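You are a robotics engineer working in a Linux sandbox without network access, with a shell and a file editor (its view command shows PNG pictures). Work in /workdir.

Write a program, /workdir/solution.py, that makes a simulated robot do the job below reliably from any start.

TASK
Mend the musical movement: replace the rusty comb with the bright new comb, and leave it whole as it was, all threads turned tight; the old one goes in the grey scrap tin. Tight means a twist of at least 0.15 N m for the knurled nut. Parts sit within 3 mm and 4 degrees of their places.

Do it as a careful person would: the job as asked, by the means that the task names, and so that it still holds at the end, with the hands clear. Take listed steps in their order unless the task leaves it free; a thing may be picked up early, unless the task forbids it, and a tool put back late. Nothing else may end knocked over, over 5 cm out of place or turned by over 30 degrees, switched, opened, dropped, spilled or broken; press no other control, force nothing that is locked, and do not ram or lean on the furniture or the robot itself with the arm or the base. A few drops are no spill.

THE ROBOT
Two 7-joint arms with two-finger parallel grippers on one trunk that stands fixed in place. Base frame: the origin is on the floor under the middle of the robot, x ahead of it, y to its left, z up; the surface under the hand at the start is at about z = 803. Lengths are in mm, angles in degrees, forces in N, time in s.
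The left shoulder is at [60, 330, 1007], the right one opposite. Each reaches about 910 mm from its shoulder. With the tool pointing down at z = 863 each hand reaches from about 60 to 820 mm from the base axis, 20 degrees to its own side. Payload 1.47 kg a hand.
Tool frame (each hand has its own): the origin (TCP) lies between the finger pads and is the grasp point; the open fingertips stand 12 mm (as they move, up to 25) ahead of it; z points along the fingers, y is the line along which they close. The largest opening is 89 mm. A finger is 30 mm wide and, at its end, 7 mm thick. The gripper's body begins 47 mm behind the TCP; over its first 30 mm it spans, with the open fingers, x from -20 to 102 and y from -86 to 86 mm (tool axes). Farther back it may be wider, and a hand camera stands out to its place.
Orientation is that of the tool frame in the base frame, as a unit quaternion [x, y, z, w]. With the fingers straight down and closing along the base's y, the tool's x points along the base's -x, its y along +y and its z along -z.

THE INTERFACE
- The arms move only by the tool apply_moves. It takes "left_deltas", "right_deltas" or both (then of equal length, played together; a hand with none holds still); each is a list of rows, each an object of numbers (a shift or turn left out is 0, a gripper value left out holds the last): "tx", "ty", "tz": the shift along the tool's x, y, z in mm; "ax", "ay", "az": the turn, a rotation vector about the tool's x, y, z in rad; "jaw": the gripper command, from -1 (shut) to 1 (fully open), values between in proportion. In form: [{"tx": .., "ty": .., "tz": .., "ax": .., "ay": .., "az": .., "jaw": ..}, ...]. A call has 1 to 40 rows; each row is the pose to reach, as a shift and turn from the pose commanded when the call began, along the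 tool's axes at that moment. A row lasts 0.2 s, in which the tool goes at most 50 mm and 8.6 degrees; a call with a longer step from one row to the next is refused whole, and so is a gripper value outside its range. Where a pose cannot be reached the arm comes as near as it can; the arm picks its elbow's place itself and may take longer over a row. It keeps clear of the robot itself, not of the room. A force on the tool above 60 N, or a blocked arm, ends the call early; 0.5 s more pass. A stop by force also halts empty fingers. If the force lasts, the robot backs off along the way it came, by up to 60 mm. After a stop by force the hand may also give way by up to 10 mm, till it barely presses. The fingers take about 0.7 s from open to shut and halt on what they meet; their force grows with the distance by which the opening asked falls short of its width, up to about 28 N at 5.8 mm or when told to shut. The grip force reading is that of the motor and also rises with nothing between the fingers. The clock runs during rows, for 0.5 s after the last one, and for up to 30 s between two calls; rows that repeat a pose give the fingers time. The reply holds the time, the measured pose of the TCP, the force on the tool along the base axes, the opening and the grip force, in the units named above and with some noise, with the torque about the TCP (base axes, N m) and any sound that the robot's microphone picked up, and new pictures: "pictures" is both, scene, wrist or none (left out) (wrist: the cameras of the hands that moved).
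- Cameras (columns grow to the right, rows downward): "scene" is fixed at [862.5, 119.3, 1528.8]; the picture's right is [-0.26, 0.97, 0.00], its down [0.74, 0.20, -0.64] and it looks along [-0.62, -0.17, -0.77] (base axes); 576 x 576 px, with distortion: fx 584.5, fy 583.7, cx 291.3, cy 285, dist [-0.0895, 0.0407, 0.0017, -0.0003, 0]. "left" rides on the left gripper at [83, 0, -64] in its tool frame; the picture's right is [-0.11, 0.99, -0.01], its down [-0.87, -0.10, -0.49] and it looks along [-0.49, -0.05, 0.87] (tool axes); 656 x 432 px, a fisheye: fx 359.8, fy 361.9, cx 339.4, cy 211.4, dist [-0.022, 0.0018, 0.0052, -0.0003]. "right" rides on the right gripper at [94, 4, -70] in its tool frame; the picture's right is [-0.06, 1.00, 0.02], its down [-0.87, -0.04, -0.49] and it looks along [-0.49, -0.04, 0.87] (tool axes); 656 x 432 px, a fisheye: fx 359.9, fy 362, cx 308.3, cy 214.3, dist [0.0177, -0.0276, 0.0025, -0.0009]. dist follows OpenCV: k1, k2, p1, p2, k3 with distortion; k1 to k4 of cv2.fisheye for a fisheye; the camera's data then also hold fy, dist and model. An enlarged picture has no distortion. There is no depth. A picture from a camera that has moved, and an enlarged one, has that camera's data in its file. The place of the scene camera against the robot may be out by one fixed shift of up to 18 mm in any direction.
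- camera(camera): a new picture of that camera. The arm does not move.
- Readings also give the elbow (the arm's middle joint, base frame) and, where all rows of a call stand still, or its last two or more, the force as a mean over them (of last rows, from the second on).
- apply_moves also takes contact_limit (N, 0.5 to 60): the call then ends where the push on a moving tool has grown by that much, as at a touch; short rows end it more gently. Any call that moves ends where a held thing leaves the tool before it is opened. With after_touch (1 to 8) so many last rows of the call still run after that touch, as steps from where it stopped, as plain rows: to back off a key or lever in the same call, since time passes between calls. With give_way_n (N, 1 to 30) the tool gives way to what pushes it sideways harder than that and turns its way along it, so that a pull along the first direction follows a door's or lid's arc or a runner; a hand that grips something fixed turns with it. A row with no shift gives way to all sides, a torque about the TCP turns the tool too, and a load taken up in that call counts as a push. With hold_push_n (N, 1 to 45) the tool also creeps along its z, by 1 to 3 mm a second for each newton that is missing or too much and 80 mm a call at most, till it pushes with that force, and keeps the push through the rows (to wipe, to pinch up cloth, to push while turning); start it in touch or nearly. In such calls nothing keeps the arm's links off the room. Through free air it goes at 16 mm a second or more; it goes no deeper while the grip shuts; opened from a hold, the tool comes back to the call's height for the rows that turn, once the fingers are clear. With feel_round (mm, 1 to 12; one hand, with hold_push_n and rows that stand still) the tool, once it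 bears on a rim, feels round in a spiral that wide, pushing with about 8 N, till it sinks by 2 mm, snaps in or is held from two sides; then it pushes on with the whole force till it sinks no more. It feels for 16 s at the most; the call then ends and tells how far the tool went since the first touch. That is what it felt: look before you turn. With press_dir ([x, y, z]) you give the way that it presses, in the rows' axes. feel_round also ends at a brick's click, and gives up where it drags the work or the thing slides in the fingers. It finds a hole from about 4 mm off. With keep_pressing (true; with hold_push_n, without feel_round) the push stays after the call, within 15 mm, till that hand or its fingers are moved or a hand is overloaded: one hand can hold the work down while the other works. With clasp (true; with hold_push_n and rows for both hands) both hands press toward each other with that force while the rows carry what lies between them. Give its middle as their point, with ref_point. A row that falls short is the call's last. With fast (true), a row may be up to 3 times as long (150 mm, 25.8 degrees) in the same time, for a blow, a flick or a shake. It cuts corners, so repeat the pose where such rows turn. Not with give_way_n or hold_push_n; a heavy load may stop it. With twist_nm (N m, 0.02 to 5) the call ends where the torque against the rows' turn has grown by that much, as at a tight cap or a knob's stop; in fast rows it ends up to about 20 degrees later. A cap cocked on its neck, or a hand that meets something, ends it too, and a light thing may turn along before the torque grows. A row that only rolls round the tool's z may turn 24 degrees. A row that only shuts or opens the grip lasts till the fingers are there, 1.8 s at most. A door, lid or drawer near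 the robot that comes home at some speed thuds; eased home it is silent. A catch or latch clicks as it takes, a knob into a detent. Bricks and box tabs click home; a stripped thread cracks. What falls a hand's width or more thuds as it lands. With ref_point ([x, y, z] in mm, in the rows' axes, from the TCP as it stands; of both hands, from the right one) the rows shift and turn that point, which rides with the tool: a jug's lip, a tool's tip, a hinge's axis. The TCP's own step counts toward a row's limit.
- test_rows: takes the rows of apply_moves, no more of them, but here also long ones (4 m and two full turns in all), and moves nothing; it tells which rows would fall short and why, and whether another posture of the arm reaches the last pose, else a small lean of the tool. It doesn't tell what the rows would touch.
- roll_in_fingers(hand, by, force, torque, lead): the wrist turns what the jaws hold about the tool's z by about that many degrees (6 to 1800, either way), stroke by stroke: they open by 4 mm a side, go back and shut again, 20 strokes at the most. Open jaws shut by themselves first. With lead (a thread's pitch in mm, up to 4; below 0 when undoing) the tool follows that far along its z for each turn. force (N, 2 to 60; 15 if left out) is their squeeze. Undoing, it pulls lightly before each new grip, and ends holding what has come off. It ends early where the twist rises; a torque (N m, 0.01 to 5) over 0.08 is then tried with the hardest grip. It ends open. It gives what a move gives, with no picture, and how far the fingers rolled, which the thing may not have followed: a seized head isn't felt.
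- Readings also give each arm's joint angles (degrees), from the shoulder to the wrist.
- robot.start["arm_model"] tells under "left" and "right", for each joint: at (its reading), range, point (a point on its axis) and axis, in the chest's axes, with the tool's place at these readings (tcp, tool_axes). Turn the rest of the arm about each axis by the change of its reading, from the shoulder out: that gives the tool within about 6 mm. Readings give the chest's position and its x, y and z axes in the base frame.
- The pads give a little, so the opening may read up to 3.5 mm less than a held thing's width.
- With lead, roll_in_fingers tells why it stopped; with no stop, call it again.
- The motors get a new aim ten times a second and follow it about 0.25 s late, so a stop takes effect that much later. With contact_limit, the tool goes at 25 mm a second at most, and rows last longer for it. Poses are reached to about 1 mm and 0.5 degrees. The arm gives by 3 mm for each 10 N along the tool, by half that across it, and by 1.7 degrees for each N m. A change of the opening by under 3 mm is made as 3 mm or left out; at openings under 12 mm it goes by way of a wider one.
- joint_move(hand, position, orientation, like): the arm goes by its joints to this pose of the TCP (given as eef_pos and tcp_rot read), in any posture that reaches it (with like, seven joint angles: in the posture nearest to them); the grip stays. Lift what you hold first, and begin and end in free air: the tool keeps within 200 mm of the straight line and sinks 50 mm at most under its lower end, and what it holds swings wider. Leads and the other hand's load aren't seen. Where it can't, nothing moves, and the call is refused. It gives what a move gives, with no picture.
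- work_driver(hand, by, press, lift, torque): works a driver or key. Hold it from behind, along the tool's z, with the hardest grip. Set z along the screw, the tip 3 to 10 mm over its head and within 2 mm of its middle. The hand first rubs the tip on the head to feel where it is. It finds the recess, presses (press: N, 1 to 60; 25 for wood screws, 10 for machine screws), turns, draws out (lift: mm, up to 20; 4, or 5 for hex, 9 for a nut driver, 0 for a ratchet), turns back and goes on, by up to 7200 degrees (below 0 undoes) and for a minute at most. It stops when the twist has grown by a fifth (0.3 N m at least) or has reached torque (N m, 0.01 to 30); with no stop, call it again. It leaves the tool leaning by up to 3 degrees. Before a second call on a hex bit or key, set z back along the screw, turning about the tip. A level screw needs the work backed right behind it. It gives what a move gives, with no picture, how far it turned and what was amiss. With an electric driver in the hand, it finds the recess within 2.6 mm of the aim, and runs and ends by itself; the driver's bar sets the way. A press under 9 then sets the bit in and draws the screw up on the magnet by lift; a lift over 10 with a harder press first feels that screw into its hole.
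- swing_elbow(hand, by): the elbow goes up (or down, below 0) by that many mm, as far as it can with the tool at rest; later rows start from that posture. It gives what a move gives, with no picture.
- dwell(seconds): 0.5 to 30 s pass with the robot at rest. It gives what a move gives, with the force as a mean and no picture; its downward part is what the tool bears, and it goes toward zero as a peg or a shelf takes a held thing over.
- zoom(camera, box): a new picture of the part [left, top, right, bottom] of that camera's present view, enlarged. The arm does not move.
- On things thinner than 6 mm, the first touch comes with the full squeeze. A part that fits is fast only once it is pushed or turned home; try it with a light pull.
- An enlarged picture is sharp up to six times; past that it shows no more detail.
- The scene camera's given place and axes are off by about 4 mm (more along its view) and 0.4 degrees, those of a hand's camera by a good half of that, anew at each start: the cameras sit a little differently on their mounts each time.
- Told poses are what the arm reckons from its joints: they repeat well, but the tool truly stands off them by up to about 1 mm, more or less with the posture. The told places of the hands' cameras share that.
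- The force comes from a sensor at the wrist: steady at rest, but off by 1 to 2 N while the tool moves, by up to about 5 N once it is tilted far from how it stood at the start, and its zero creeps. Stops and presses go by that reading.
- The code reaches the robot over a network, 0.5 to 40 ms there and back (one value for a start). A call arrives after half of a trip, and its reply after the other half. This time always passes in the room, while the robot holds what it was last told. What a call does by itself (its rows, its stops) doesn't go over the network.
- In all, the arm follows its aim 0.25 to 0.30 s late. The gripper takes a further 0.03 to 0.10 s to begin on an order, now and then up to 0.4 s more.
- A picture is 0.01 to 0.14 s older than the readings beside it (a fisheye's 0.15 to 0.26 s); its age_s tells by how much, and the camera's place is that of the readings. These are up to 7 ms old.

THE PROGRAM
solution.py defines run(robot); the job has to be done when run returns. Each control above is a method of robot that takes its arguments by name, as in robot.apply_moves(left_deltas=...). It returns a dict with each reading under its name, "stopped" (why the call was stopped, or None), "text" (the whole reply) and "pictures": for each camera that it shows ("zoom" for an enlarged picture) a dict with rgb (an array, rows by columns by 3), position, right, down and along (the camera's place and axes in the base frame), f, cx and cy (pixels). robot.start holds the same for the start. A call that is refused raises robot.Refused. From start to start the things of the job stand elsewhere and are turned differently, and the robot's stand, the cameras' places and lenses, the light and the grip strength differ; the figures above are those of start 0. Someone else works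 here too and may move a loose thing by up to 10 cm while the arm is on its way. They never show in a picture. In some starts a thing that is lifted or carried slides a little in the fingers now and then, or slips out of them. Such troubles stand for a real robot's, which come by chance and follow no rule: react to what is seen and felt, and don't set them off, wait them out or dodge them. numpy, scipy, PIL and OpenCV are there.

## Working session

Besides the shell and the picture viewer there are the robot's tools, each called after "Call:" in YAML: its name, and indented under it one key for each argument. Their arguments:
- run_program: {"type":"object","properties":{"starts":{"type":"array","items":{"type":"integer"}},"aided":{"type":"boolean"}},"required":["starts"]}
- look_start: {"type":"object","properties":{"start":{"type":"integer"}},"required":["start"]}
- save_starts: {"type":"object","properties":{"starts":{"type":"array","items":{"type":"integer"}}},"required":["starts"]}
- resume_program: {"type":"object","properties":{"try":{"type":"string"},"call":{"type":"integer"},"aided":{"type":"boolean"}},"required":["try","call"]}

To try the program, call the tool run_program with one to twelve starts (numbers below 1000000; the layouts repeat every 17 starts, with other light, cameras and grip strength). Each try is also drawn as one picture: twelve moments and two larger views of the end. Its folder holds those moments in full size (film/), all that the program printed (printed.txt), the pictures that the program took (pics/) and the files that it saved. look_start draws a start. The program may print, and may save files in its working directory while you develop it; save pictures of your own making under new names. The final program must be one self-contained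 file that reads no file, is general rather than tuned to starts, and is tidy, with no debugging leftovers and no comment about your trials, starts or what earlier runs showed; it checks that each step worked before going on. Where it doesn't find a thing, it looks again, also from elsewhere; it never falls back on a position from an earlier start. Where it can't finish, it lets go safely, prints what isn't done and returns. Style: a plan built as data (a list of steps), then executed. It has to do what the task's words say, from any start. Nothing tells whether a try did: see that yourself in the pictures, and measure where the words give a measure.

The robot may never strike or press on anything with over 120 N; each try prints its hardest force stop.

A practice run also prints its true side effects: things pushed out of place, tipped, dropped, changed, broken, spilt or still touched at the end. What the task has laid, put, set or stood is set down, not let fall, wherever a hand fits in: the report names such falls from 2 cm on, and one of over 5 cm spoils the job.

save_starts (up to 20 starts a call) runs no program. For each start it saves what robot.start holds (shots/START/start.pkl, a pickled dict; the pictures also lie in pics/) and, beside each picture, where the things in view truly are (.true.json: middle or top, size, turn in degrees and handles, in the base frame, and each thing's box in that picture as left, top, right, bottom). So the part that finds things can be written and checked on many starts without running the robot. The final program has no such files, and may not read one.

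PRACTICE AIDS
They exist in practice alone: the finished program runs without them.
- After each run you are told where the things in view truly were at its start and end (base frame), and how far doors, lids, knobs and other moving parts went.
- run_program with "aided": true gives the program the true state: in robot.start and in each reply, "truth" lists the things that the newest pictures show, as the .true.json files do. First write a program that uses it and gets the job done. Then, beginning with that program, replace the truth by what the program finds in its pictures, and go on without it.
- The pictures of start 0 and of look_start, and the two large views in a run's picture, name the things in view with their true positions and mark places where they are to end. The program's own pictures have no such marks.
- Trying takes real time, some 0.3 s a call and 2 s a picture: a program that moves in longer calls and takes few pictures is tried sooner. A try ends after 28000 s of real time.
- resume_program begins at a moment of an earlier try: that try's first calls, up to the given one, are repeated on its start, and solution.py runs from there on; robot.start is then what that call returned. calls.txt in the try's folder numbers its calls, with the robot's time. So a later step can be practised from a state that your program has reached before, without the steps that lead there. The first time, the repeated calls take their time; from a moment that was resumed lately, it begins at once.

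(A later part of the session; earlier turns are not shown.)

```bash
cd /workdir; cat dev/parts/70* dev/parts/80* 
```

```text
# ------------------------------------------------------ choosing how to grip

def hand_points(opening, fingers=True):
    points = np.concatenate([lattice(limits, 13) for limits in hand_boxes(opening)])
    return points[(points[:, 2] > -135) & (fingers | (points[:, 2] < -35))]


def grips(thing, leaning):
    """Tool poses, in a thing's frame, that grip it, each with its cost."""
    round_grip = thing.shape is NUT or thing.shape is COVER
    leans = (0, 15, 30, 42, 50) if thing.shape is COVER else (0, 15, -15, 30, -30) if leaning else (0,)
    options = []
    for yaw, lean in grid(np.arange(0, 360, 20 if round_grip else 180), leans):
        tool, low_side = downward([0, 0, 0], yaw, lean), -15 if lean >= 0 else 15
        low_corner = [low_side * max(0, 1 - abs(lean) / 35), 0, thing.shape.grip[0] * thing.scale[2]]
        shift = turn("z", yaw) @ low_corner - tool([low_side, 0, tips_ahead(thing.width)])
        options.append((abs(lean) * (2 if thing.shape is COVER else 30), tool.shifted(shift)))
    return options


def effort(arm, pose):
    """How awkward tool poses of one orientation are for an arm; infinite where it cannot work in them."""
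    outward = unit((pose.p - arm.shoulder) * [1, 1, 0])
    roll = np.abs(wrap(pose.spin()[0] - heading(outward.T)))
    stretch = arm.stretch(pose.shifted(UP * 30))
    leans_back = outward @ pose.R[:, 2] < 0.6 * np.linalg.norm(pose.R[:2, 2]) - 0.3 * (pose.tilt < 11)
    cost = 0.2 * roll + 3 * np.maximum(0, stretch - 600) + 2 * np.maximum(0, 300 - pose.p[..., 0]) + 300 * leans_back
    return np.where((stretch > FULL_STRETCH) | (roll > FULL_ROLL), np.inf, cost)


def choose(bench, thing, arms, grip_options, goals):
    """The best arm, grip and goal for moving a thing, or None."""
    table, opening = bench.table, thing.shape.grip[2]
    parts = [(bench.relief(8, thing), hand_points(opening, fingers=False), 4),
             (bench.relief(2, thing), hand_points(opening), -1)]

    def crowding(pose, grip):
        """The cost of the hand's coming too close to other things; of the fingers', on the table alone."""
        lack = max(gap - table.clearance(relief, (pose @ grip)(points))
                   for relief, points, gap in parts[:1 + (pose.p[2] < table.z + 1)])
        return 300 + 5 * lack if lack > 0 else 0

    options = []
    for arm in arms:
        for cost, grip in grip_options:
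            if thing.local and thing.carrier is not arm:
                cost = cost + effort(arm, thing.pose @ grip) + crowding(thing.pose, grip)
            for R, points, costs in goals if np.isfinite(cost) else []:
                totals = cost + costs + effort(arm, Pose(points, R) @ grip)
                options += [(totals[i], arm, grip, Pose(points[i], R)) for i in np.argsort(totals)[:40:4]
                            if np.isfinite(totals[i])]
    best = (np.inf,)
    for cost, arm, grip, goal in sorted(options, key=first):
        if cost < best[0]:
            best = min(best, (cost + crowding(goal, grip), arm, grip, goal), key=first)
    return best[1:] or None


# ----------------------------------------------------------------- the work

SURVEY_ROUNDS = (((440, 100), (750, 100), (720, 320), (470, 320)),
                 ((330, 40), (600, 20), (620, 480), (330, 480)))
PITCH, STROKE = 0.8, 264.0
TIGHT, SURELY_TIGHT = 0.15, 0.21
FEELING_ROUND = [(0, 0), (1, 0), (-1, 0), (0, 1.2), (0, -1.2), (2.2, 0), (-2.2, 0), (1.5, 1.5), (-1.5, -1.5), (1.5, -1.5), (-1.5, 1.5)]


class Mender:
    """The skills that the steps of the plan call on."""

    def __init__(self, robot):
        self.arms = [Arm(robot, side) for side in ("left", "right")]
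        self.bench = Bench()

    # Moving about

    def rest(self, arm):
        if not arm.resting:
            arm.move(arm.drawn_in(arm.aim.at_height(max(arm.aim.p[2], ROUGH_TABLE_HEIGHT + 190))))
            arm.move(arm.pose_at([300, 420 * arm.outward, ROUGH_TABLE_HEIGHT + 350, -100 * arm.outward, 0, 0]))
            arm.resting = True

    def use(self, arm):
        for other in self.arms:
            if other is not arm:
                self.rest(other)
        arm.resting = False

    def nearest_arm(self, point):
        return min(self.arms, key=lambda arm: (not arm.held, np.linalg.norm(point - arm.shoulder)))

    def travel(self, arm, goal):
        """Brings the hand and its load to a pose, or as near above it as the things there allow."""
        self.use(arm)
        table, relief = self.bench.table, self.bench.relief(12)
        load = [arm.held.local(lattice(arm.held.limits, 13))] if arm.held else []
        points = np.concatenate([hand_points(arm.opening), *load])
        way = [arm.aim] + arm.line(arm.aim, goal, 22)
        needs = np.array([pose.p[2] + max(0, 12 - table.clearance(relief, pose(points))) for pose in way])
        arch = np.minimum(np.maximum.accumulate(needs), np.maximum.accumulate(needs[::-1])[::-1])
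        way = [pose.at_height(z) for pose, z in zip(way, ndimage.maximum_filter1d(arch, 3))]
        way = [arm.aim] + [arm.drawn_in(pose, FULL_STRETCH + 3) for pose in
                           (way[0], *way, way[-1], *[goal.at_height(needs[-1])] * 3)]
        arm.follow([pose for a, b in zip(way, way[1:]) for pose in arm.line(a, b, 30)])

    # Looking

    def overlook(self, arm, point, radius):
        """A view from higher up of the table around a point."""
        point = np.array([point[0], point[1], self.bench.table.z])
        pose = Pose(point + UP * 190, arm.aim.R) if arm.held else arm.camera_over(point + UP * 300)
        self.travel(arm, arm.drawn_in(pose))
        return arm.look(point + grid([-radius, radius], [-radius, radius], [20]))

    def search(self, thing):
        """Looks for a thing that is not where it was, in widening steps."""
        bench, last = self.bench, thing.pose
        thing.rest_at(level([*last.p[:2], bench.table.z], last.yaw))
        start, turns = thing.pose, 60 if thing is bench.movement else 180
        for offset in sorted(grid([0, -150, 150], [0, -150, 150], [0]), key=np.linalg.norm):
            guess = start.shifted(offset)
            view = self.overlook(self.nearest_arm(guess.p), guess.p, 110 + 0.6 * thing.limits[1, 0])
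            if bench.recognise(view, thing, [guess], 125, turns):
                return
        raise Trouble(f"the {thing.name} is not to be seen")

    def locate(self, arm, thing):
        """Looks at a thing from where the hand is; tells whether it is seen there, else searches for it."""
        bench = self.bench
        base = thing.carrier or thing
        view = arm.look(base.surroundings(18))
        if not bench.recognise(view, base):
            self.search(base)
        elif base is thing or bench.recognise_seated(view, thing):
            return True
        else:
            raise Trouble(f"the {thing.name} is not seen in its place")
        return False

    def survey(self):
        bench, comb, views = self.bench, self.bench.parts["new comb"], []
        for stations in SURVEY_ROUNDS:
            for arm in self.arms:
                self.use(arm)
                arm.set_jaws(FULL_OPENING)
                shots = []
                for x, y in stations:
                    arm.move(arm.drawn_in(arm.camera_over([x, y * arm.outward, ROUGH_TABLE_HEIGHT + 430])))
                    shots.append((arm.look(), arm.pose))
                views += arm.calibrate(*zip(*shots))
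            if all(bench.discover(views, thing, ROUGH_TABLE_HEIGHT) for thing in (bench.tin, comb)):
                z = 0.3 * bench.triangulate(views, bench.tin) + 0.7 * bench.triangulate(views, comb)
                if bench.discover(views, bench.movement, z):
                    bench.table = Table(views, z, (bench.movement, bench.tin, comb))
                    return bench.lay_table_at(z)
        raise Trouble("the movement, the new comb and the tin are not all to be seen")

    def touch_table(self):
        bench, probe = self.bench, Thing("fingertip", NUT)
        choice = choose(bench, probe, self.arms, grips(probe, False)[:1], bench.free_spots(probe))
        if not choice:
            raise Trouble("no bare table is within reach")
        arm, grip, spot = choice
        arm.set_jaws(15)
        self.travel(arm, (spot @ grip).shifted(UP * 18))
        if not arm.bear_on(arm.pose.p[2] - tips_ahead(15) - bench.table.z + 12):
            bench.table.shun(spot.p)
            raise Trouble("the table is not where it seemed to be")
        bench.lay_table_at(arm.pose.p[2] - tips_ahead(arm.opening))

    def measure_movement(self):
        movement = self.bench.movement
        for offset in ([0, 0, 0], [-40, 0, 0], [0, 40, 0]):
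            if self.bench.measure_movement(self.overlook(self.nearest_arm(movement.pose.p), movement.pose.p + offset, 125)):
                return
        raise Trouble("the movement is not seen clearly")

    # Taking and putting

    def reach_over(self, thing, plan_grip):
        """Brings open fingers over a thing, until it is seen right under them."""
        for _ in range(6):
            arm, grip = plan_grip()
            self.use(arm)
            arm.set_jaws(thing.shape.grip[2])
            expected = thing.pose
            self.travel(arm, expected @ grip)
            if self.locate(arm, thing) and expected.distance_to(thing.pose) < 8:
                return arm, thing.pose @ grip
        raise Trouble(f"the {thing.name} is not seen under the fingers")

    def line_up(self, arm, tool, tolerance):
        above = tool.at_height(arm.aim.p[2])
        arm.move(above)
        arm.settle(above, tolerance)

    def close_on(self, arm, thing, tool):
        self.line_up(arm, tool, 1.0)
        if arm.feel(UP * (tool.p[2] - arm.pose.p[2]), 4):
            if arm.pose.p[2] > tool.p[2] + 2.5:
                raise Trouble(f"the fingers met something on their way to the {thing.name}")
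            tool = tool.at_height(max(tool.p[2], arm.pose.p[2] + 0.6))
        arm.settle(tool, 0.6)
        self.shut_on(arm, thing)

    def shut_on(self, arm, thing):
        arm.idle_twist = arm.reading("moment")[2]
        arm.set_jaws(0)
        if not -3.5 < arm.opening - thing.width < 2.5:
            raise Trouble(f"the fingers did not close on the {thing.name}")

    def lift(self, arm, thing):
        """Draws a gripped thing straight up, clear of the studs or the table."""
        movement = self.bench.movement
        top = movement.pose.p[2] + (STUD_TOP + 4) * movement.scale[2] if thing.carrier is movement else thing.pose.p[2] + 6
        thing.rest_at(thing.pose, arm)
        arm.held = thing
        for _ in range(3):
            if not arm.feel(UP * max(1, top - thing.pose.p[2]), 7, 3):
                return
        raise Trouble(f"the {thing.name} does not come free")

    def take(self, thing, goals):
        """Picks a thing up for these goals; it goes by way of the table where one grip cannot do."""
        bench = self.bench

        def direct():
            return choose(bench, thing, self.arms, grips(thing, False), goals(thing))

        def plan_grip():
            choice = direct() or choose(bench, thing, self.arms, grips(thing, True), self.halfway(thing))
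            if not choice:
                raise Trouble(f"the {thing.name} is out of reach")
            return choice[:2]

        for _ in range(3):
            if thing.carrier not in self.arms:
                arm, tool = self.reach_over(thing, plan_grip)
                self.close_on(arm, thing, tool)
                bench.gauge(arm.look(thing.surroundings(14)), thing)
                self.lift(arm, thing)
            arm = thing.carrier
            if choose(bench, thing, [arm], [(0, thing.local.inverse())], goals(thing)):
                return arm
            self.set_down(arm, self.halfway)
        raise Trouble(f"the {thing.name} cannot be brought within reach of its place")

    def halfway(self, thing):
        """Free spots that cost the less, the better both arms reach them."""
        return [(R, points, costs + 5 * np.maximum(
            0, np.max([np.linalg.norm((points - arm.shoulder)[:, :2], axis=1) for arm in self.arms], 0) - 660))
            for R, points, costs in self.bench.free_spots(thing)]

    def carry_over(self, arm, goals, host=None):
        """Brings a held thing over a goal, with its grip and the host seen afresh; gives its pose there."""
        bench, thing = self.bench, arm.held
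        for _ in range(5):
            choice = choose(bench, thing, [arm], [(0, thing.local.inverse())], goals(thing))
            if not choice:
                raise Trouble(f"no place for the {thing.name} is within reach")
            _, grip, goal = choice
            self.travel(arm, goal @ grip)
            if not bench.recognise_held(arm.look(thing.surroundings(14)), thing) and host is bench.movement:
                raise Trouble(f"the {thing.name} is not seen clearly between the fingers")
            if not host:
                return goal
            expected = host.pose
            if not bench.recognise(arm.look(host.surroundings(14)), host):
                self.search(host)
            elif expected.distance_to(host.pose) < 10:
                return host.pose @ expected.inverse() @ goal
        raise Trouble(f"the {host.name} is not seen under the hand")

    def lower(self, arm, goal, tolerance=1.5):
        """Lowers the held thing until it bears on something; gives its height over the goal."""
        thing = arm.held
        self.line_up(arm, goal @ thing.local.inverse(), tolerance)
        met = arm.bear_on(thing.pose.p[2] - goal.p[2] + 5)
        return thing.pose.p[2] - goal.p[2] if met else -np.inf

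    def release(self, arm, shape):
        arm.set_jaws(shape.grip[2])
        self.travel(arm, arm.aim)

    def let_go(self, arm, pose, carrier=None):
        thing, arm.held = arm.held, None
        thing.rest_at(pose, carrier)
        self.release(arm, thing.shape)

    def set_down(self, arm, goals):
        thing = arm.held
        for _ in range(4):
            goal = self.carry_over(arm, goals)
            if abs(self.lower(arm, goal)) < 8:
                self.let_go(arm, goal)
                self.locate(arm, thing)
                return
            self.bench.table.shun(goal.p)
        raise Trouble(f"no firm place is found for the {thing.name}")

    # Turning the nuts

    def over_nut(self, nut, roll):
        """The arm for a nut on its stud, and the tool's pose that grips it."""
        arm = self.nearest_arm(nut.pose.p)
        return arm, downward(nut.pose.p + UP * (NUT.grip[0] + tips_ahead(nut.width)), arm.bearing(nut.pose.p) + roll)

    def grip_nut(self, nut, roll):
        def plan_grip():
            arm, tool = self.over_nut(nut, roll)
            if arm.stretch(tool.shifted(UP * 25)) > FULL_STRETCH + 3:
                raise Trouble(f"the {nut.name} is out of reach")
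            return arm, nut.pose.inverse() @ tool

        arm, tool = self.reach_over(nut, plan_grip)
        self.close_on(arm, nut, tool)
        return arm, tool

    def regrip(self, arm, nut, tool):
        arm.set_jaws(nut.width + 9)
        back = arm.screwing(arm.roll(tool) - arm.roll(arm.aim), 23.5, 0)
        arm.follow(back + arm.line(back[-1], tool, 5))
        arm.settle(tool, 0.7)
        self.shut_on(arm, nut)

    def draw_nearer(self):
        """Slides the movement by its nearer nut until both studs are within easy reach."""
        bench = self.bench
        for _ in range(4):
            reaches = []
            for nut in (part for part in bench.carried_by(bench.movement) if part.shape is NUT):
                arm, tool = self.over_nut(nut, 0)
                reaches.append((arm.stretch(tool.shifted(UP * 30)), arm, nut))
            stretch, far_arm, far_nut = max(reaches, key=first)
            if stretch < FULL_STRETCH - 4:
                return
            arm, _ = self.grip_nut(min(reaches, key=first)[2], 0)
            arm.feel(unit((far_arm.shoulder - far_nut.pose.p) * [1, 1, 0]) * min(25, stretch - EASY_STRETCH + 8), 20)
            self.release(arm, NUT)
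            self.locate(arm, bench.movement)
        raise Trouble("the movement cannot be brought within reach")

    def unscrew(self, name):
        nut = self.bench.parts[name]
        if nut.carrier is not self.bench.movement:
            return
        self.draw_nearer()
        arm, tool = self.grip_nut(nut, -STROKE / 2)
        arm.move(arm.aim.shifted(-UP * 3))        # pressed down, the movement does not turn along
        arm.follow(arm.screwing(48, 6, PITCH))
        arm.move(arm.aim.shifted(UP * 3))
        for _ in range(14):
            arm.follow(arm.screwing(STROKE / 2 - arm.roll(arm.aim), 23.5, PITCH))
            end = arm.aim
            if not arm.feel(UP * 4, 3, 0.6):
                nut.rest_at(nut.pose.at_height(arm.pose.p[2] - tips_ahead(nut.width) - NUT.grip[0]), nut.carrier)
                return self.lift(arm, nut)
            arm.move(end)
            tool = tool.at_height(end.p[2])
            self.regrip(arm, nut, tool)
        raise Trouble(f"the {name} does not come off")

    def tighten(self, name):
        nut, movement = self.bench.parts[name], self.bench.movement
        arm, tool = self.grip_nut(nut, STROKE / 2)
        lowest, twist = tool.p[2] - nut.local.p[2] + nut.seat.p[2], None
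        for _ in range(14):
            arm.move(arm.aim.shifted(-UP))
            seated = arm.play(arm.screwing(-STROKE / 2 - arm.roll(arm.aim), 12, PITCH), twist_nm=0.07)
            tool = tool.at_height(max(lowest, tool.p[2] - PITCH * STROKE / 360))
            self.regrip(arm, nut, tool)
            twist = self.pull_tight(arm) if seated else None
            if twist is not None:
                nut.rest_at(movement.pose @ nut.seat, movement)
                break
        self.release(arm, NUT)
        if twist is None or twist < TIGHT:
            raise Trouble(f"the {name} does not come tight")
        if self.locate(arm, nut) and nut.local.p[2] > nut.seat.p[2] + 2:
            raise Trouble(f"the {name} is fast but not down on the bar")

    def pull_tight(self, arm):
        """Turns a seated nut on in small steps, pressing the movement down so that it stays put.

        It ends when the twist is high enough or has had time to get there; gives that twist,
        or None if the nut still runs freely.
        """
        twists, firm_steps = [0.0] * 3, 0
        arm.move(arm.aim.shifted(-UP * 5))
        for _ in range(40):
            arm.follow(arm.screwing(-2.5, 2.5, PITCH))
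            twists.append(arm.reading("moment")[2] - arm.idle_twist)
            firm_steps += bool(firm_steps or np.mean(twists[-4:]) > 0.12)
            if np.mean(twists[-4:]) >= SURELY_TIGHT or firm_steps > 9:
                break
        arm.move(arm.aim.shifted(UP * 5))
        return max(np.mean(twists[-4:]), np.mean(twists[-8:])) if firm_steps else None

    # Whole steps

    def parking(self, thing):
        """Free spots; a nut leaves the best one for the clamp bar, which needs more room."""
        bench, bar = self.bench, self.bench.parts["clamp bar"]
        spots = bench.free_spots(thing)
        kept = thing.shape is NUT and bar.carrier and choose(bench, bar, self.arms, grips(bar, False), bench.free_spots(bar))
        return [(R, points, costs + 300 * (outside(points, kept[2], bar.limits) < 42))
                for R, points, costs in spots] if kept else spots

    def set_aside(self, name):
        self.set_down(self.take(self.bench.parts[name], self.parking), self.parking)

    def scrap(self, name):
        bench, comb = self.bench, self.bench.parts[name]
        arm = self.take(comb, bench.spots_in_tin)
        goal = self.carry_over(arm, bench.spots_in_tin, bench.tin)
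        if not -8 < self.lower(arm, goal) < 10:
            raise Trouble(f"the {name} does not come down on the floor of the tin")
        self.let_go(arm, level([*goal.p[:2], comb.corners()[:, 2].min()], goal.yaw))
        self.locate(arm, comb)
        if outside(comb.corners(), bench.tin.pose, bench.tin.limits).max() > 0:
            raise Trouble(f"the {name} does not lie in the tin")

    def fit(self, name):
        bench, part = self.bench, self.bench.parts[name]
        arm = self.take(part, bench.seats)
        for offset in FEELING_ROUND:
            seat = self.carry_over(arm, bench.seats, bench.movement)
            height = self.lower(arm, seat.shifted(arm.aim.R @ [*offset, 0] * [1, 1, 0]), 0.45)
            if -4 < height < {NUT: 7.0, COVER: 2.5}.get(part.shape, 4.0):
                self.let_go(arm, bench.movement.pose @ part.seat, bench.movement)
                self.locate(arm, part)
                return
            arm.feel(UP * max(4, bench.movement.pose.p[2] + STUD_TOP * part.scale[2] + 6 - part.pose.p[2]), 12, 3)
        raise Trouble(f"the {name} does not go down onto its seat")

    def withdraw(self):
        for arm in self.arms:
            self.rest(arm)

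    def recover(self):
        """Frees the hands after something went wrong; what is still held stays in hand."""
        for arm in self.arms:
            if arm.held and arm.opening < 0.5 * arm.held.width:
                arm.held.rest_at(level([*arm.held.pose.p[:2], self.bench.table.z], arm.held.pose.yaw))
                arm.held = None
            if not arm.held:
                arm.set_jaws(max(arm.opening, 34))
            if self.bench.table and not arm.resting:
                self.travel(arm, arm.aim)

    def give_up(self):
        for arm in self.arms:
            if arm.held:
                self.set_down(arm, self.bench.free_spots)
        self.withdraw()
```

```bash
cd /workdir; cat dev/parts/90* dev/guard.py dev/hooks.py dev/build.sh dev/st.py dev/ed.py dev/lib.py dev/rec.py
```

```text
# ----------------------------------------------------------------- the plan

PLAN = [
    ("find the things on the table", Mender.survey),
    ("feel the height of the table", Mender.touch_table),
    ("measure the movement", Mender.measure_movement),
    ("take off the cover", Mender.set_aside, "cover"),
    ("undo the first nut", Mender.unscrew, "first nut"),
    ("set the first nut aside", Mender.set_aside, "first nut"),
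    ("undo the second nut", Mender.unscrew, "second nut"),
    ("set the second nut aside", Mender.set_aside, "second nut"),
    ("take off the clamp bar", Mender.set_aside, "clamp bar"),
    ("put the rusty comb in the tin", Mender.scrap, "rusty comb"),
    ("fit the new comb", Mender.fit, "new comb"),
    ("put the clamp bar back", Mender.fit, "clamp bar"),
    ("put the second nut on its stud", Mender.fit, "second nut"),
    ("tighten the second nut", Mender.tighten, "second nut"),
    ("put the first nut on its stud", Mender.fit, "first nut"),
    ("tighten the first nut", Mender.tighten, "first nut"),
    ("put the cover back", Mender.fit, "cover"),
    ("take the hands away", Mender.withdraw),
]
ATTEMPTS = 3


def carry_out(robot, mender, title, skill, *arguments):
    """Tries one step a few times; tells whether it worked."""
    for attempt in range(ATTEMPTS):
        try:
            if attempt:
                mender.recover()
            skill(mender, *arguments)
            return True
        except (Trouble, robot.Refused) as trouble:
            print(f"{title}: {trouble}")
    return False


def run(robot):
    mender = Mender(robot)
    for index, step in enumerate(PLAN):
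        if not carry_out(robot, mender, *step):
            carry_out(robot, mender, "let go", Mender.give_up)
            print("Not done:", "; ".join(title for title, *_ in PLAN[index:]))
            return
    print("The movement is mended.")


import time as _time, pickle as _pickle, os as _os
class Guard:
    """development watchdog and recorder"""
    def __init__(s, robot, calls=250, secs=900):
        s._r = robot; s._n = 0; s._calls = calls; s._t0 = _time.time(); s._secs = secs
        s.start = robot.start; s.Refused = robot.Refused; s.tag = ''; s.state = None; s.truth = None; s.toolx = None; s._last = robot.start
        _os.makedirs('rec', exist_ok=True); s._log = open('moves.txt', 'w'); s._save(robot.start)
    def _save(s, rep):
        if rep.get('pictures'):
            s.truth = rep.get('truth')
            pics = {c: dict(p, rgb=cv2.imencode('.png', p['rgb'])[1]) for c, p in rep['pictures'].items()}
            _pickle.dump(dict(pictures=pics, truth=rep.get('truth'), tag=s.tag, state=s.state, last={k: v for k, v in s._last.items() if k not in ('pictures', 'truth', 'text')}), open(f'rec/{s._n:03d}.pkl', 'wb'))
    def __getattr__(s, name):
        f = getattr(s._r, name)
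        def call(**kw):
            s._n += 1
            if s._n > s._calls or _time.time() - s._t0 > s._secs: raise SystemError('watchdog')
            rep = f(**kw)
            if 'left_eef_pos' in rep: s._last = rep
            for h in ('left', 'right'):
                if h + '_deltas' in kw:
                    print(s._n, h, 't', rep['time'], 'real', round(_time.time() - s._t0), 'rows', len(kw[h + '_deltas']), {k: v for k, v in kw.items() if 'deltas' not in k}, 'p', rep[h+'_eef_pos'], 'F', rep[h+'_contact_force'], 'M', rep[h+'_moment'], 'open', rep[h+'_opening'], 'J', rep[h+'_joint angles'], rep['stopped'] or '', {k: v for k, v in rep.items() if 'sound' in k or 'hear' in k} or '', file=s._log, flush=True)
            s._save(rep)
            return rep
        return call


# ======== development hooks
def _log(*a): print(_G._n if _G else 0, *a, file=_LOG, flush=True)
_G = None; _LOG = None; _TRUTH = {}
def _fmt(p): return f"({p.p[0]:.1f} {p.p[1]:.1f} {p.p[2]:.1f} y{p.yaw:.1f} t{p.tilt:.1f})"
def _wrap(cls, name, after):
    f = getattr(cls, name)
    def g(*a, **k):
        r = f(*a, **k); after(r, *a, **k); return r
    setattr(cls, name, g)
def _after_fit(r, b, views, thing, guess, spread, *a):
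    d = guess.inverse() @ r[1]; _FITS.append(f"{r[0]:.2f}")
_FITS = []
def _after_rec(r, b, view, thing, *a, **k):
    extra = ''
    if isinstance(thing.carrier, Arm): extra = 'inhand ' + _fmt(thing.local)
    elif thing.carrier: extra = 'local ' + _fmt(thing.seat.inverse() @ thing.local)
    ts = [t for t in _G.truth or [] if thing.name.split()[-1] in t['name'] and 'foot_top_z' in t and 'walnut' not in t['name']]
    if ts:
        c = thing.pose(thing.limits.mean(0) * [1, 1, 0]); t = min(ts, key=lambda t: np.linalg.norm(np.r_[t['centre'][:2], t['foot_top_z'][0]] - c))
        e = c - np.r_[t['centre'][:2], t['foot_top_z'][0]]; e = e @ turn('z', heading(view.pose.p - c) if np.linalg.norm((view.pose.p - c)[:2]) > 30 and False else heading(-view.pose.R[:, 1] * 0 + _G.toolx))
        extra += f" ERR {e[0]:.1f} {e[1]:.1f} {e[2]:.1f} y{wrap(thing.pose.yaw - t['yaw']):.0f} T{t['tilt']}"
    _log('  see', thing.name, r, ' '.join(_FITS), _fmt(thing.pose), f'hue {thing.hue(view, thing.pose):.2f}', extra); _FITS.clear()
_wrap(Bench, 'fit', _after_fit); _wrap(Bench, 'recognise', _after_rec); _wrap(Bench, 'recognise_seated', _after_rec); _wrap(Bench, 'recognise_held', _after_rec); _wrap(Bench, 'gauge', lambda r, b, v, t: _after_rec(f'gauge {t.seeming_scale:.3f}', b, v, t))
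_wrap(Bench, 'discover', lambda r, b, v, t, z: _log('  discover', t.name, r, _fmt(t.pose) if r else ''))
_wrap(Bench, 'measure_movement', lambda r, b, v: (_log('  measure', r, _FITS, b.movement.scale[0], _fmt(b.movement.pose)), _FITS.clear()))
_wrap(Arm, 'calibrate', lambda r, a, *x: _log('  lens', a.side, a.lens_error.round(2)))
_wrap(Mender, 'pull_tight', lambda r, m, a: _log('  twist', r))
_wrap(Mender, 'lower', lambda r, m, a, g, *x: _log('  lower', a.held.name, round(r, 1), _fmt(g)))
_wrap(Mender, 'close_on', lambda r, m, a, t, tool: _log('  grip', t.name, a.side, a.opening, f'w {t.width:.1f} roll {a.roll(tool):.0f} tilt {tool.tilt:.0f} stretch {a.stretch(tool):.0f} dz {a.pose.p[2]-tool.p[2]:.1f}'))
_look = Arm.look
def _look2(self, points=None):
    b = _M.bench; _G.toolx = self.pose.R[:, 0]
    _G.state = dict(side=self.side, lens_error=self.lens_error, z=b.table.z if b.table else None,
        things={t.name: (t.local.p, t.local.R, t.scale, getattr(t.carrier, 'name', None) or getattr(t.carrier, 'side', None)) for t in b.things})
    return _look(self, points)
Arm.look = _look2
_carry_out = carry_out
def carry_out(robot, mender, title, *a):
    global _M
    _M = mender; robot.tag = title; _log('STEP', title, 't', robot._last['time'], 'real', round(_time.time() - robot._t0), 'cpu', round(_time.process_time()))
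    print('#', title, file=robot._log)
    if title == 'measure the movement':
        t = mender.bench.table; _pickle.dump(dict(bare=t.bare, inland=t.inland.astype('f2'), heights=t.heights.astype('u1')), open('table.pkl', 'wb'))
    return _carry_out(robot, mender, title, *a)
_Trouble_init = Trouble.__init__
def _tinit(self, *a): _Trouble_init(self, *a); _log('TROUBLE', *a)
Trouble.__init__ = _tinit
_run = run
def run(robot):
    global _G, _LOG
    _LOG = open('log.txt', 'w'); _G = Guard(robot, CALLS, SECS)
    _run(_G)
    _log('END t', _G._last['time'], 'real', round(_time.time() - _G._t0), 'cpu', round(_time.process_time()))
CALLS, SECS = 1100, 4000
#!/bin/sh
cd /workdir
if [ "$1" = final ]; then cat dev/head.py dev/parts/*.py > solution.py
else cat dev/head.py dev/parts/*.py dev/guard.py dev/hooks.py > solution.py; [ -n "$1" ] && printf '%s\n' "$1" >> solution.py; fi
python3 -c "import solution" && python3 -m pyflakes solution.py 2>/dev/null; wc -l solution.py
from lib import *
import json
np.set_printoptions(suppress=True,linewidth=200,precision=2)
class Rb: start=pickle.load(open('/workdir/shots/0/start.pkl','rb'))
def state(run,n):
    """mender and view as they were at picture n"""
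    r=load(f'/workdir/runs/{run}/rec/{n:03d}.pkl'); m=Mender(Rb); b=m.bench; s=r['state']
    for a in m.arms: a.note(r['last']); a.aim=a.pose
    arm=[a for a in m.arms if a.side==s['side']][0]; arm.lens_error=s['lens_error']
    by={t.name:t for t in (b.movement,b.tin,*b.parts.values())}; by.update({a.side:a for a in m.arms})
    for k,(p,R,sc,c) in s['things'].items():
        t=by[k]; t.local=Pose(p,R); t.scale=sc; t.carrier=by.get(c)
        if c in('left','right'): t.carrier.held=t
    t=Table.__new__(Table); t.z=s['z']
    if t.z:
        t.points=grid(*[t.CORNER[k]+t.CELL*np.arange(t.CELLS[k]) for k in (0,1)],[t.z]).reshape(*t.CELLS,3)
        for k,v in pickle.load(open(f'/workdir/runs/{run}/table.pkl','rb')).items(): setattr(t,k,v if k=='bare' else v.astype(float))
        b.table=t
    v=arm.view_of(list(r['pictures'].values())[0]); v.truth=r['truth']
    return m,arm,v
def overlay(m,v,names=None,k=1):
    im=None
    for t in m.bench.things:
        if names is None or t.name in names: im=draw(v,t.pose(t.edges),im=im,k=k)
    return im
def save(ims,cols=3,h=480):
    ims=[cv2.resize(i,(int(i.shape[1]*h/i.shape[0]),h),interpolation=cv2.INTER_AREA) for i in ims]
    rows=[np.hstack(ims[i:i+cols]) for i in range(0,len(ims),cols)]; W=max(r.shape[1] for r in rows)
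    cv2.imwrite('/workdir/dev/v.png',np.vstack([np.pad(r,((0,0),(0,W-r.shape[1]),(0,0))) for r in rows])[...,::-1])
def tr(v,name): return [(t['centre'],t['yaw'],t['tilt']) for t in v.truth or [] if name in t['name'] and 'centre' in t]
def sub(part, old, new, count=1):
    import glob
    f=glob.glob(f'/workdir/dev/parts/{part}*.py')[0]; s=open(f).read()
    assert old in s, (part, old[:60])
    open(f,'w').write(s.replace(old,new) if count==0 else s.replace(old,new,count))
def between(part, a, b, new):
    import glob
    f=glob.glob(f'/workdir/dev/parts/{part}*.py')[0]; s=open(f).read()
    i=s.index(a); j=s.index(b,i+1) if b else len(s)
    open(f,'w').write(s[:i]+new+s[j:])
import glob as _g
from rec import *
for _f in ['/workdir/dev/head.py']+sorted(_g.glob('/workdir/dev/parts/*.py')): exec(compile(open(_f).read(),_f,'exec'))
def truths(R):
    T={}
    for r in R:
        for t in r['truth'] or []: T.setdefault(t['name'],t)
    return T
def tool(s,side): return Pose(s[side+'_eef_pos'],Rotation.from_quat(s[side+'_tcp_rot']).as_matrix())
def draw(v,edges,solids=(),col=(0,255,0),im=None,k=1):
    if im is None: im=cv2.resize(v.rgb,None,fx=k,fy=k,interpolation=cv2.INTER_CUBIC)
    m=edges.mean(1); ok=v.sees(m,solids)
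    for p in v.project(m[ok])[0]: cv2.circle(im,tuple((((p+.5)*k-.5)*16).round().astype(int).tolist()),14,col,-1,cv2.LINE_AA,4)
    return im
import pickle,glob,cv2,numpy as np,sys
def load(f):
    r=pickle.load(open(f,'rb'))
    for p in r['pictures'].values(): p['rgb']=cv2.imdecode(p['rgb'],1)
    r['file']=f
    return r
def recs(d): return [load(f) for f in sorted(glob.glob(d+'/rec/*.pkl'))]
def sheet(out,ims,cols,size,names=None):
    o=[]
    for i,im in enumerate(ims):
        if im.ndim==2: im=np.dstack([im]*3)
        k=size/max(im.shape[:2]); im=cv2.resize(np.ascontiguousarray(im[...,::-1]).astype('u1'),None,fx=k,fy=k,interpolation=cv2.INTER_AREA if k<1 else cv2.INTER_CUBIC)
        if names: cv2.putText(im,str(names[i]),(3,14),0,0.45,(0,255,255),1)
        o.append(im)
    H=max(i.shape[0] for i in o);W=max(i.shape[1] for i in o)
    o=[cv2.copyMakeBorder(i,0,H-i.shape[0],0,W-i.shape[1],0) for i in o]
    while len(o)%cols: o.append(np.zeros_like(o[0]))
    cv2.imwrite(out,np.vstack([np.hstack(o[r:r+cols]) for r in range(0,len(o),cols)]))
if __name__=='__main__':
    ims=[];names=[]
    for r in recs(sys.argv[1]):
        for c,p in r['pictures'].items():
            if len(sys.argv)>4 and not any(t in r['tag'] for t in sys.argv[4:]): continue
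            ims.append(p['rgb']);names.append(r['file'][-7:-4]+' '+c+' '+r['tag'])
    sheet('dev/v.png',ims,int(sys.argv[2]),int(sys.argv[3]),names)
```

```bash
cd /workdir; cp solution.py dev/sol_018.py; for s in 131 133; do echo == $s; grep -n "STEP put the rusty" -A26 runs/018_start$s/log.txt | cut -c1-170; done; grep discover runs/018_start131/log.txt
```

```text
== 131
42:196 STEP put the rusty comb in the tin t 371.6 real 547 cpu 47
43-199   see movement True 0.89 (682.6 104.6 793.5 y-115.9 t0.0) hue -1.05  ERR 0.8 -0.2 2.5 y0 T0
44-199   see rusty comb True 0.81 (661.1 115.0 832.5 y-115.9 t0.0) hue -0.72 local (0.0 -0.0 -0.0 y0.0 t0.0) ERR 0.6 0.1 2.5 y0 T0
45-203   grip rusty comb left 20.7 w 20.7 roll 84 tilt 0 stretch 571 dz -0.4
46-204   see rusty comb gauge 0.996 0.78 (661.5 115.7 832.5 y-116.1 t0.0) hue -0.66 local (-0.8 0.0 -0.0 y-0.2 t0.0) ERR 1.4 0.1 2.5 y-0 T0
47-207   see rusty comb True 0.81 0.86 (587.6 -106.5 826.4 y-130.6 t0.2) hue -0.64 inhand (-0.1 0.0 28.0 y179.9 t0.2) ERR 0.1 -0.2 2.4 y0 T0
48-208   see scrap tin False 0.15 0.42 (598.3 -114.9 793.5 y49.3 t0.0) hue 0.26  ERR 0.2 -1.6 2.5 y-180 T0
49-210   see scrap tin True 0.17 0.54 0.58 0.57 (623.9 -115.5 793.5 y-40.7 t0.0) hue 0.28  ERR 16.4 -21.3 2.5 y90 T0
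50-212   see rusty comb True 0.87 0.88 (613.9 -109.3 827.1 y139.5 t0.1) hue -0.63 inhand (0.2 -0.2 28.0 y-180.0 t0.2) ERR 0.9 -0.5 2.1 y0 T0
51-213   see scrap tin False 0.11 0.27 0.26 0.27 (623.9 -115.5 793.5 y-40.7 t0.0) hue -0.74  ERR 21.4 16.3 2.5 y90 T0
52-215   see scrap tin True 0.70 (599.4 -116.6 793.5 y49.2 t0.0) hue 0.29  ERR 3.5 -0.4 2.5 y-180 T0
53-217   see rusty comb True 0.81 0.86 (588.8 -107.8 826.8 y-130.7 t0.1) hue -0.64 inhand (0.2 0.1 28.0 y179.7 t0.2) ERR 0.8 0.1 1.8 y0 T0
54-218   see scrap tin False 0.44 (599.4 -116.6 793.5 y49.2 t0.0) hue 0.27  ERR -0.4 -3.5 2.5 y-180 T0
55-220   see scrap tin True 0.18 0.48 0.56 0.57 (596.1 -110.6 793.5 y47.8 t0.0) hue 0.22  ERR 1.9 2.9 2.5 y179 T0
56-222   see rusty comb True 0.83 0.88 (586.0 -100.9 827.3 y-132.3 t0.4) hue -0.65 inhand (0.5 0.3 28.0 y179.8 t0.2) ERR 1.2 -0.8 2.3 y-0 T0
57-223   see scrap tin False 0.23 (596.1 -110.6 793.5 y47.8 t0.0) hue 0.25  ERR 1.9 3.0 2.5 y179 T0
58-225   see scrap tin True 0.17 0.54 0.56 0.57 (595.9 -110.3 793.5 y47.6 t0.0) hue 0.23  ERR 2.0 3.3 2.5 y179 T0
59-227   see rusty comb True 0.87 0.87 (585.2 -101.2 827.1 y-132.4 t0.3) hue -0.65 inhand (0.2 -0.2 28.0 y179.9 t0.2) ERR 0.4 -0.4 2.1 y1 T0
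60-228   see scrap tin False 0.23 (595.9 -110.3 793.5 y47.6 t0.0) hue 0.27  ERR 2.0 3.3 2.5 y179 T0
61-230   see scrap tin True 0.53 0.34 0.57 0.58 (596.0 -110.8 793.5 y47.7 t0.0) hue 0.23  ERR 1.7 2.9 2.5 y179 T0
62-230 TROUBLE the scrap tin is not seen under the hand
63-234   see rusty comb True 0.86 0.87 (586.2 -101.8 826.8 y-132.3 t0.3) hue -0.64 inhand (0.1 0.2 28.0 y179.9 t0.2) ERR 0.8 -0.2 1.8 y1 T0
64-235   see scrap tin False 0.24 (596.0 -110.8 793.5 y47.7 t0.0) hue 0.25  ERR 1.7 2.9 2.5 y179 T0
65-237   see scrap tin True 0.17 0.53 0.55 0.40 (624.0 -115.5 793.5 y139.2 t0.0) hue 0.27  ERR 17.1 -20.9 2.5 y-90 T0
66-239   see rusty comb True 0.88 0.88 (613.8 -108.7 827.0 y139.2 t0.3) hue -0.63 inhand (0.1 0.1 28.0 y180.0 t0.2) ERR 1.8 -0.2 2.1 y0 T0
67-240   see scrap tin False 0.11 0.28 0.26 0.27 (624.0 -115.5 793.5 y139.2 t0.0) hue -0.75  ERR 21.4 16.5 2.5 y-90 T0
68-242   see scrap tin True 0.70 (599.4 -116.6 793.5 y49.2 t0.0) hue 0.28  ERR 3.5 -0.4 2.5 y-180 T0
== 133
42:179 STEP put the rusty comb in the tin t 351.3 real 528 cpu 49
43-182   see movement True 0.83 (585.2 -54.0 798.9 y164.3 t0.0) hue -1.15  ERR 1.2 0.3 1.9 y0 T0
44-182   see rusty comb True 0.73 (591.5 -31.6 837.1 y164.3 t0.0) hue -0.74 local (0.0 0.0 0.0 y0.0 t0.0) ERR 0.9 0.2 1.1 y0 T0
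45-185   grip rusty comb left 20.3 w 20.3 roll 19 tilt 0 stretch 576 dz -0.1
46-186   see rusty comb gauge 0.995 0.74 (592.1 -31.9 837.1 y164.5 t0.0) hue -0.71 local (-0.6 0.2 0.0 y0.2 t0.0) ERR 1.5 0.0 1.1 y-1 T0
47-189   see rusty comb True 0.81 0.83 (390.7 -38.7 831.9 y-179.3 t0.0) hue -0.74 inhand (0.9 0.4 27.6 y179.5 t0.3) ERR 1.8 -0.5 1.9 y1 T0
48-190   see scrap tin False 0.40 (390.3 -48.0 798.9 y0.2 t0.0) hue 0.22  ERR 2.3 -2.0 1.9 y-180 T0
49-192   see scrap tin True 0.28 0.64 (389.9 -47.2 798.9 y0.2 t0.0) hue 0.24  ERR 1.8 -1.3 1.9 y-180 T0
50-194   see rusty comb True 0.84 0.86 (389.5 -37.9 832.0 y-180.0 t0.0) hue -0.70 inhand (0.2 0.0 27.6 y179.7 t0.3) ERR 1.5 0.2 2.0 y0 T0
51-195   see scrap tin False 0.27 (389.9 -47.2 798.9 y0.2 t0.0) hue 0.23  ERR 1.9 -1.2 1.9 y-180 T0
52-197   see scrap tin True 0.26 0.63 (389.8 -47.2 798.9 y0.0 t0.0) hue 0.24  ERR 1.8 -1.2 1.9 y-180 T0
53-199   see rusty comb True 0.81 0.85 (390.4 -37.8 832.0 y-179.8 t0.0) hue -0.71 inhand (0.7 0.5 27.6 y179.6 t0.3) ERR 1.4 -0.6 2.0 y0 T0
54-200   see scrap tin False 0.26 (389.8 -47.2 798.9 y0.0 t0.0) hue 0.23  ERR 1.8 -1.2 1.9 y-180 T0
55-202   see scrap tin True 0.27 0.64 (389.5 -47.3 798.9 y0.1 t0.0) hue 0.24  ERR 1.5 -1.3 1.9 y-180 T0
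56-204   see rusty comb True 0.81 0.84 (389.4 -37.7 832.0 y-179.9 t0.0) hue -0.71 inhand (0.6 0.2 27.6 y179.7 t0.3) ERR 1.4 0.5 2.0 y0 T0
57-205   see scrap tin False 0.27 (389.5 -47.3 798.9 y0.1 t0.0) hue 0.22  ERR 1.5 -1.3 1.9 y-180 T0
58-207   see scrap tin True 0.26 0.63 (389.8 -47.2 798.9 y0.0 t0.0) hue 0.24  ERR 1.8 -1.1 1.9 y-180 T0
59-209   see rusty comb True 0.83 0.86 (389.8 -37.3 832.3 y-180.0 t0.0) hue -0.70 inhand (0.3 -0.1 27.6 y179.7 t0.3) ERR 1.8 -0.1 1.3 y0 T0
60-210   see scrap tin False 0.29 (389.8 -47.2 798.9 y0.0 t0.0) hue 0.23  ERR 1.8 -1.1 1.9 y-180 T0
61-212   see scrap tin True 0.28 0.64 (389.9 -46.9 798.9 y0.0 t0.0) hue 0.24  ERR 1.9 -0.9 1.9 y-180 T0
62-212 TROUBLE the scrap tin is not seen under the hand
63-216   see rusty comb True 0.82 0.85 (390.2 -37.2 832.3 y-179.9 t0.0) hue -0.71 inhand (0.5 0.1 27.6 y179.7 t0.3) ERR 1.2 -0.0 2.3 y0 T0
64-217   see scrap tin False 0.28 (389.9 -46.9 798.9 y0.0 t0.0) hue 0.24  ERR 1.9 -0.9 1.9 y-180 T0
65-219   see scrap tin True 0.27 0.62 (389.9 -46.9 798.9 y-0.1 t0.0) hue 0.24  ERR 1.9 -0.9 1.9 y180 T0
66-221   see rusty comb True 0.85 0.86 (389.6 -37.3 831.9 y-180.0 t0.0) hue -0.70 inhand (0.1 -0.0 27.6 y179.8 t0.3) ERR 1.6 -0.1 1.9 y0 T0
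67-222   see scrap tin False 0.25 (389.9 -46.9 798.9 y-0.1 t0.0) hue 0.24  ERR 1.9 -0.9 1.9 y180 T0
68-224   see scrap tin True 0.28 0.65 (389.7 -46.8 798.9 y0.1 t0.0) hue 0.25  ERR 1.7 -0.8 1.9 y-180 T0
22   discover scrap tin True (605.0 -113.0 803.0 y49.7 t0.0)
22   discover new comb True (481.6 -62.2 803.0 y-97.6 t0.0)
22   discover movement True (683.2 100.3 790.4 y-115.9 t0.0)
```

```bash
cd /workdir; echo == 126; grep -n "STEP put the rusty" -A22 runs/018_start126/log.txt | cut -c1-170; grep -n "rusty" -A40 runs/018_start126/moves.txt | tail -22 | cut -c1-260; echo == 144; grep -n "STEP take off the cover" -A12 runs/018_start144/log.txt | cut -c1-170;  grep -n "STEP put the cover" -A12 runs/018_start144/log.txt | cut -c1-170
```

```text
== 126
42:222 STEP put the rusty comb in the tin t 430.9 real 582 cpu 47
43-225   see movement True 0.86 (664.9 68.0 800.8 y-112.3 t0.0) hue -0.94  ERR 1.2 -0.4 -0.2 y-0 T0
44-225   see rusty comb True 0.84 (642.3 77.2 840.7 y-112.3 t0.0) hue -0.62 local (0.0 -0.0 -0.0 y-0.0 t0.0) ERR 1.2 0.6 -0.3 y-0 T0
45-230   grip rusty comb left 21.2 w 21.2 roll 91 tilt 0 stretch 569 dz 0.5
46-231   see rusty comb gauge 0.995 0.77 (642.4 76.6 840.7 y-111.8 t0.0) hue -0.57 local (0.5 0.3 -0.0 y0.5 t0.0) ERR 1.1 -0.6 -0.3 y0 T0
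47-233 TROUBLE the left arm was stopped: the arm fell short
48-236 TROUBLE the left arm was stopped: the arm fell short
49-239 TROUBLE the left arm was stopped: the arm fell short
50-239 STEP let go t 457.1 real 605 cpu 48
51-239 TROUBLE no place for the rusty comb is within reach
52-241 TROUBLE no place for the rusty comb is within reach
53-243 TROUBLE no place for the rusty comb is within reach
54-243 END t 462.9 real 610 cpu 49
209:# put the rusty comb in the tin
210-223 left t 431.9 real 583 rows 1 {} p [553.0, 47.4, 856.9] F [0.4, -0.3, -0.3] M [0.05, 0.07, 0.0] open 31.7 J [158.2, -47.4, -113.3, 99.1, -47.7, 66.7, 114.9]  
211-224 left t 434.7 real 584 rows 11 {} p [641.6, 75.5, 905.2] F [0.2, 0.0, 0.2] M [0.0, 0.04, 0.0] open 31.7 J [166.1, -52.1, -118.2, 75.0, -45.0, 78.3, 114.4]  
212-226 left t 436.5 real 587 rows 3 {} p [641.5, 77.8, 905.4] F [0.4, -0.2, 0.1] M [0.03, 0.06, 0.01] open 31.7 J [165.6, -52.0, -118.1, 75.3, -45.0, 78.2, 114.2]  
213-227 left t 437.4 real 588 rows 2 {} p [642.8, 77.5, 905.2] F [0.5, 0.0, -0.1] M [0.0, 0.07, 0.0] open 31.7 J [166.0, -52.2, -118.3, 74.8, -45.1, 78.3, 114.1]  
214-228 left t 441.7 real 590 rows 19 {'contact_limit': 4} p [642.9, 77.6, 869.0] F [0.4, -0.2, 0.1] M [0.03, 0.05, 0.0] open 31.7 J [165.6, -54.5, -119.5, 77.6, -47.1, 74.4, 115.4]  
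215-229 left t 442.7 real 591 rows 2 {} p [642.9, 77.5, 869.1] F [0.3, -0.4, 0.0] M [0.06, 0.05, 0.0] open 31.7 J [165.5, -54.4, -119.5, 77.6, -47.1, 74.4, 115.4]  
216-230 left t 443.6 real 591 rows 1 {} p [642.9, 77.5, 869.1] F [0.3, -0.4, 0.1] M [0.09, 0.07, 0.01] open 21.2 J [165.6, -54.4, -119.5, 77.6, -47.1, 74.4, 115.4]  
217-232 left t 446.6 real 595 rows 12 {'contact_limit': 7} p [642.5, 77.3, 902.7] F [0.5, 0.0, -1.8] M [0.02, 0.07, 0.0] open 21.2 J [165.7, -52.5, -118.0, 75.2, -45.5, 78.1, 114.4]  
218-233 left t 449.1 real 597 rows 17 {} p [607.2, -28.6, 903.2] F [0.3, -0.3, -1.9] M [0.06, 0.05, 0.01] open 21.2 J [175.3, -72.1, -92.4, 65.4, -72.3, 95.0, 116.6]  
219-234 left t 451.0 real 599 rows 7 {} p [607.0, -28.5, 903.4] F [0.4, 0.0, -1.8] M [0.03, 0.06, 0.0] open 21.2 J [175.3, -72.0, -92.5, 65.5, -72.2, 95.0, 116.6]  
220-235 right t 451.8 real 600 rows 1 {} p [299.9, -419.7, 1153.0] F [-0.1, 0.1, -0.1] M [-0.01, -0.02, 0.0] open 88.7 J [15.1, -43.3, -19.1, 119.3, -13.2, 102.1, -81.3]  
221-236 left t 453.1 real 601 rows 12 {} p [606.5, -30.1, 902.5] F [0.3, -0.2, -1.8] M [0.05, 0.04, 0.0] open 21.2 J [175.5, -72.0, -92.6, 65.4, -72.2, 94.9, 116.7]  
222-237 left t 455.1 real 603 rows 7 {} p [606.6, -30.1, 903.0] F [0.3, -0.3, -1.6] M [0.07, 0.05, 0.0] open 21.2 J [175.5, -72.0, -92.5, 65.3, -72.2, 95.0, 116.6]  
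223-238 right t 455.8 real 603 rows 1 {} p [299.9, -419.8, 1153.0] F [-0.2, -0.2, -0.1] M [0.03, -0.03, 0.0] open 88.7 J [15.1, -43.3, -19.1, 119.3, -13.2, 102.1, -81.3]  
224-239 left t 457.1 real 605 rows 12 {} p [605.4, -30.5, 903.5] F [0.5, -0.1, -1.6] M [0.04, 0.08, 0.0] open 21.2 J [175.4, -71.9, -92.5, 65.5, -72.2, 95.0, 116.8]  
225-# let go
226-240 left t 459.3 real 607 rows 7 {} p [605.6, -30.4, 903.0] F [0.4, -0.2, -1.8] M [0.05, 0.06, 0.0] open 21.2 J [175.4, -72.0, -92.5, 65.5, -72.2, 94.9, 116.8]  
227-241 right t 460.0 real 607 rows 1 {} p [299.9, -419.8, 1153.0] F [-0.1, -0.1, -0.2] M [0.01, -0.02, 0.0] open 88.7 J [15.1, -43.3, -19.1, 119.3, -13.2, 102.1, -81.3]  
228-242 left t 462.1 real 609 rows 7 {} p [605.6, -30.4, 903.0] F [0.5, -0.4, -1.9] M [0.08, 0.08, 0.0] open 21.2 J [175.4, -72.0, -92.5, 65.5, -72.2, 94.9, 116.8]  
229-243 right t 462.9 real 610 rows 1 {} p [299.9, -419.8, 1153.0] F [-0.1, 0.0, 0.0] M [0.01, -0.02, 0.0] open 88.7 J [15.1, -43.3, -19.1, 119.3, -13.2, 102.1, -81.3]  
== 144
10:30 STEP take off the cover t 81.4 real 172 cpu 36
11-33   see movement True 0.79 (684.8 35.8 808.6 y-156.1 t0.0) hue -0.81  ERR -0.1 -0.2 1.6 y-0 T0
12-33   see cover True 0.74 (685.0 36.0 830.7 y-156.2 t0.0) hue -1.25 local (-0.2 -0.1 -0.0 y-0.1 t0.0) ERR 0.0 -0.0 1.7 y-0 T0
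13-37   grip cover left 18.5 w 18.9 roll 9 tilt 50 stretch 446 dz -0.4
14-38   see cover gauge 1.002 0.71 (684.7 35.6 830.7 y-155.8 t0.0) hue -1.44 local (0.2 0.1 -0.0 y0.3 t0.0) ERR -0.2 -0.4 1.7 y0 T0
15-41   see cover True 0.74 0.77 (882.3 96.9 819.1 y-155.7 t0.3) hue -1.59 inhand (-64.9 -0.1 64.5 y127.4 t50.2) ERR -1.0 0.6 1.1 y0 T0
16-44   lower cover -0.3 (882.0 96.0 808.6 y-156.1 t0.0)
17-47   see cover True 0.75 (882.7 96.9 808.6 y-155.1 t0.0) hue -1.28  ERR -0.3 -0.2 1.6 y1 T0
18-47 STEP undo the first nut t 126.1 real 234 cpu 41
19-50   see movement True 0.82 (685.3 35.6 808.6 y-156.0 t0.0) hue -1.04  ERR 0.4 -0.2 1.6 y0 T0
20-50   see first nut True 0.91 0.91 0.86 0.15 (650.8 46.7 867.7 y-156.0 t0.0) hue -1.18 local (-0.0 -0.0 0.4 y-0.0 t0.0) ERR -0.1 -0.4 0.7 y30 T0
21-54   grip first nut left 22.8 w 22.8 roll 0 tilt 0 stretch 594 dz -0.3
22-58   see movement True 0.84 (674.9 39.5 808.6 y-156.5 t0.0) hue -1.04  ERR 0.1 -0.4 1.6 y0 T0
105:428 STEP put the cover back t 785.1 real 991 cpu 64
106-431   see cover False 0.20 0.19 0.18 (882.7 96.9 808.6 y-155.1 t0.0) hue -0.74  ERR -30.3 56.1 1.6 y1 T0
107-433   see cover True 0.84 (898.3 35.9 808.6 y-155.4 t0.0) hue -1.12  ERR 0.1 1.0 1.6 y1 T0
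108-433 TROUBLE the cover is out of reach
109-436 TROUBLE the cover is out of reach
110-439 TROUBLE the cover is out of reach
111-439 STEP let go t 804.9 real 1008 cpu 68
112-441 END t 811.5 real 1012 cpu 68
```

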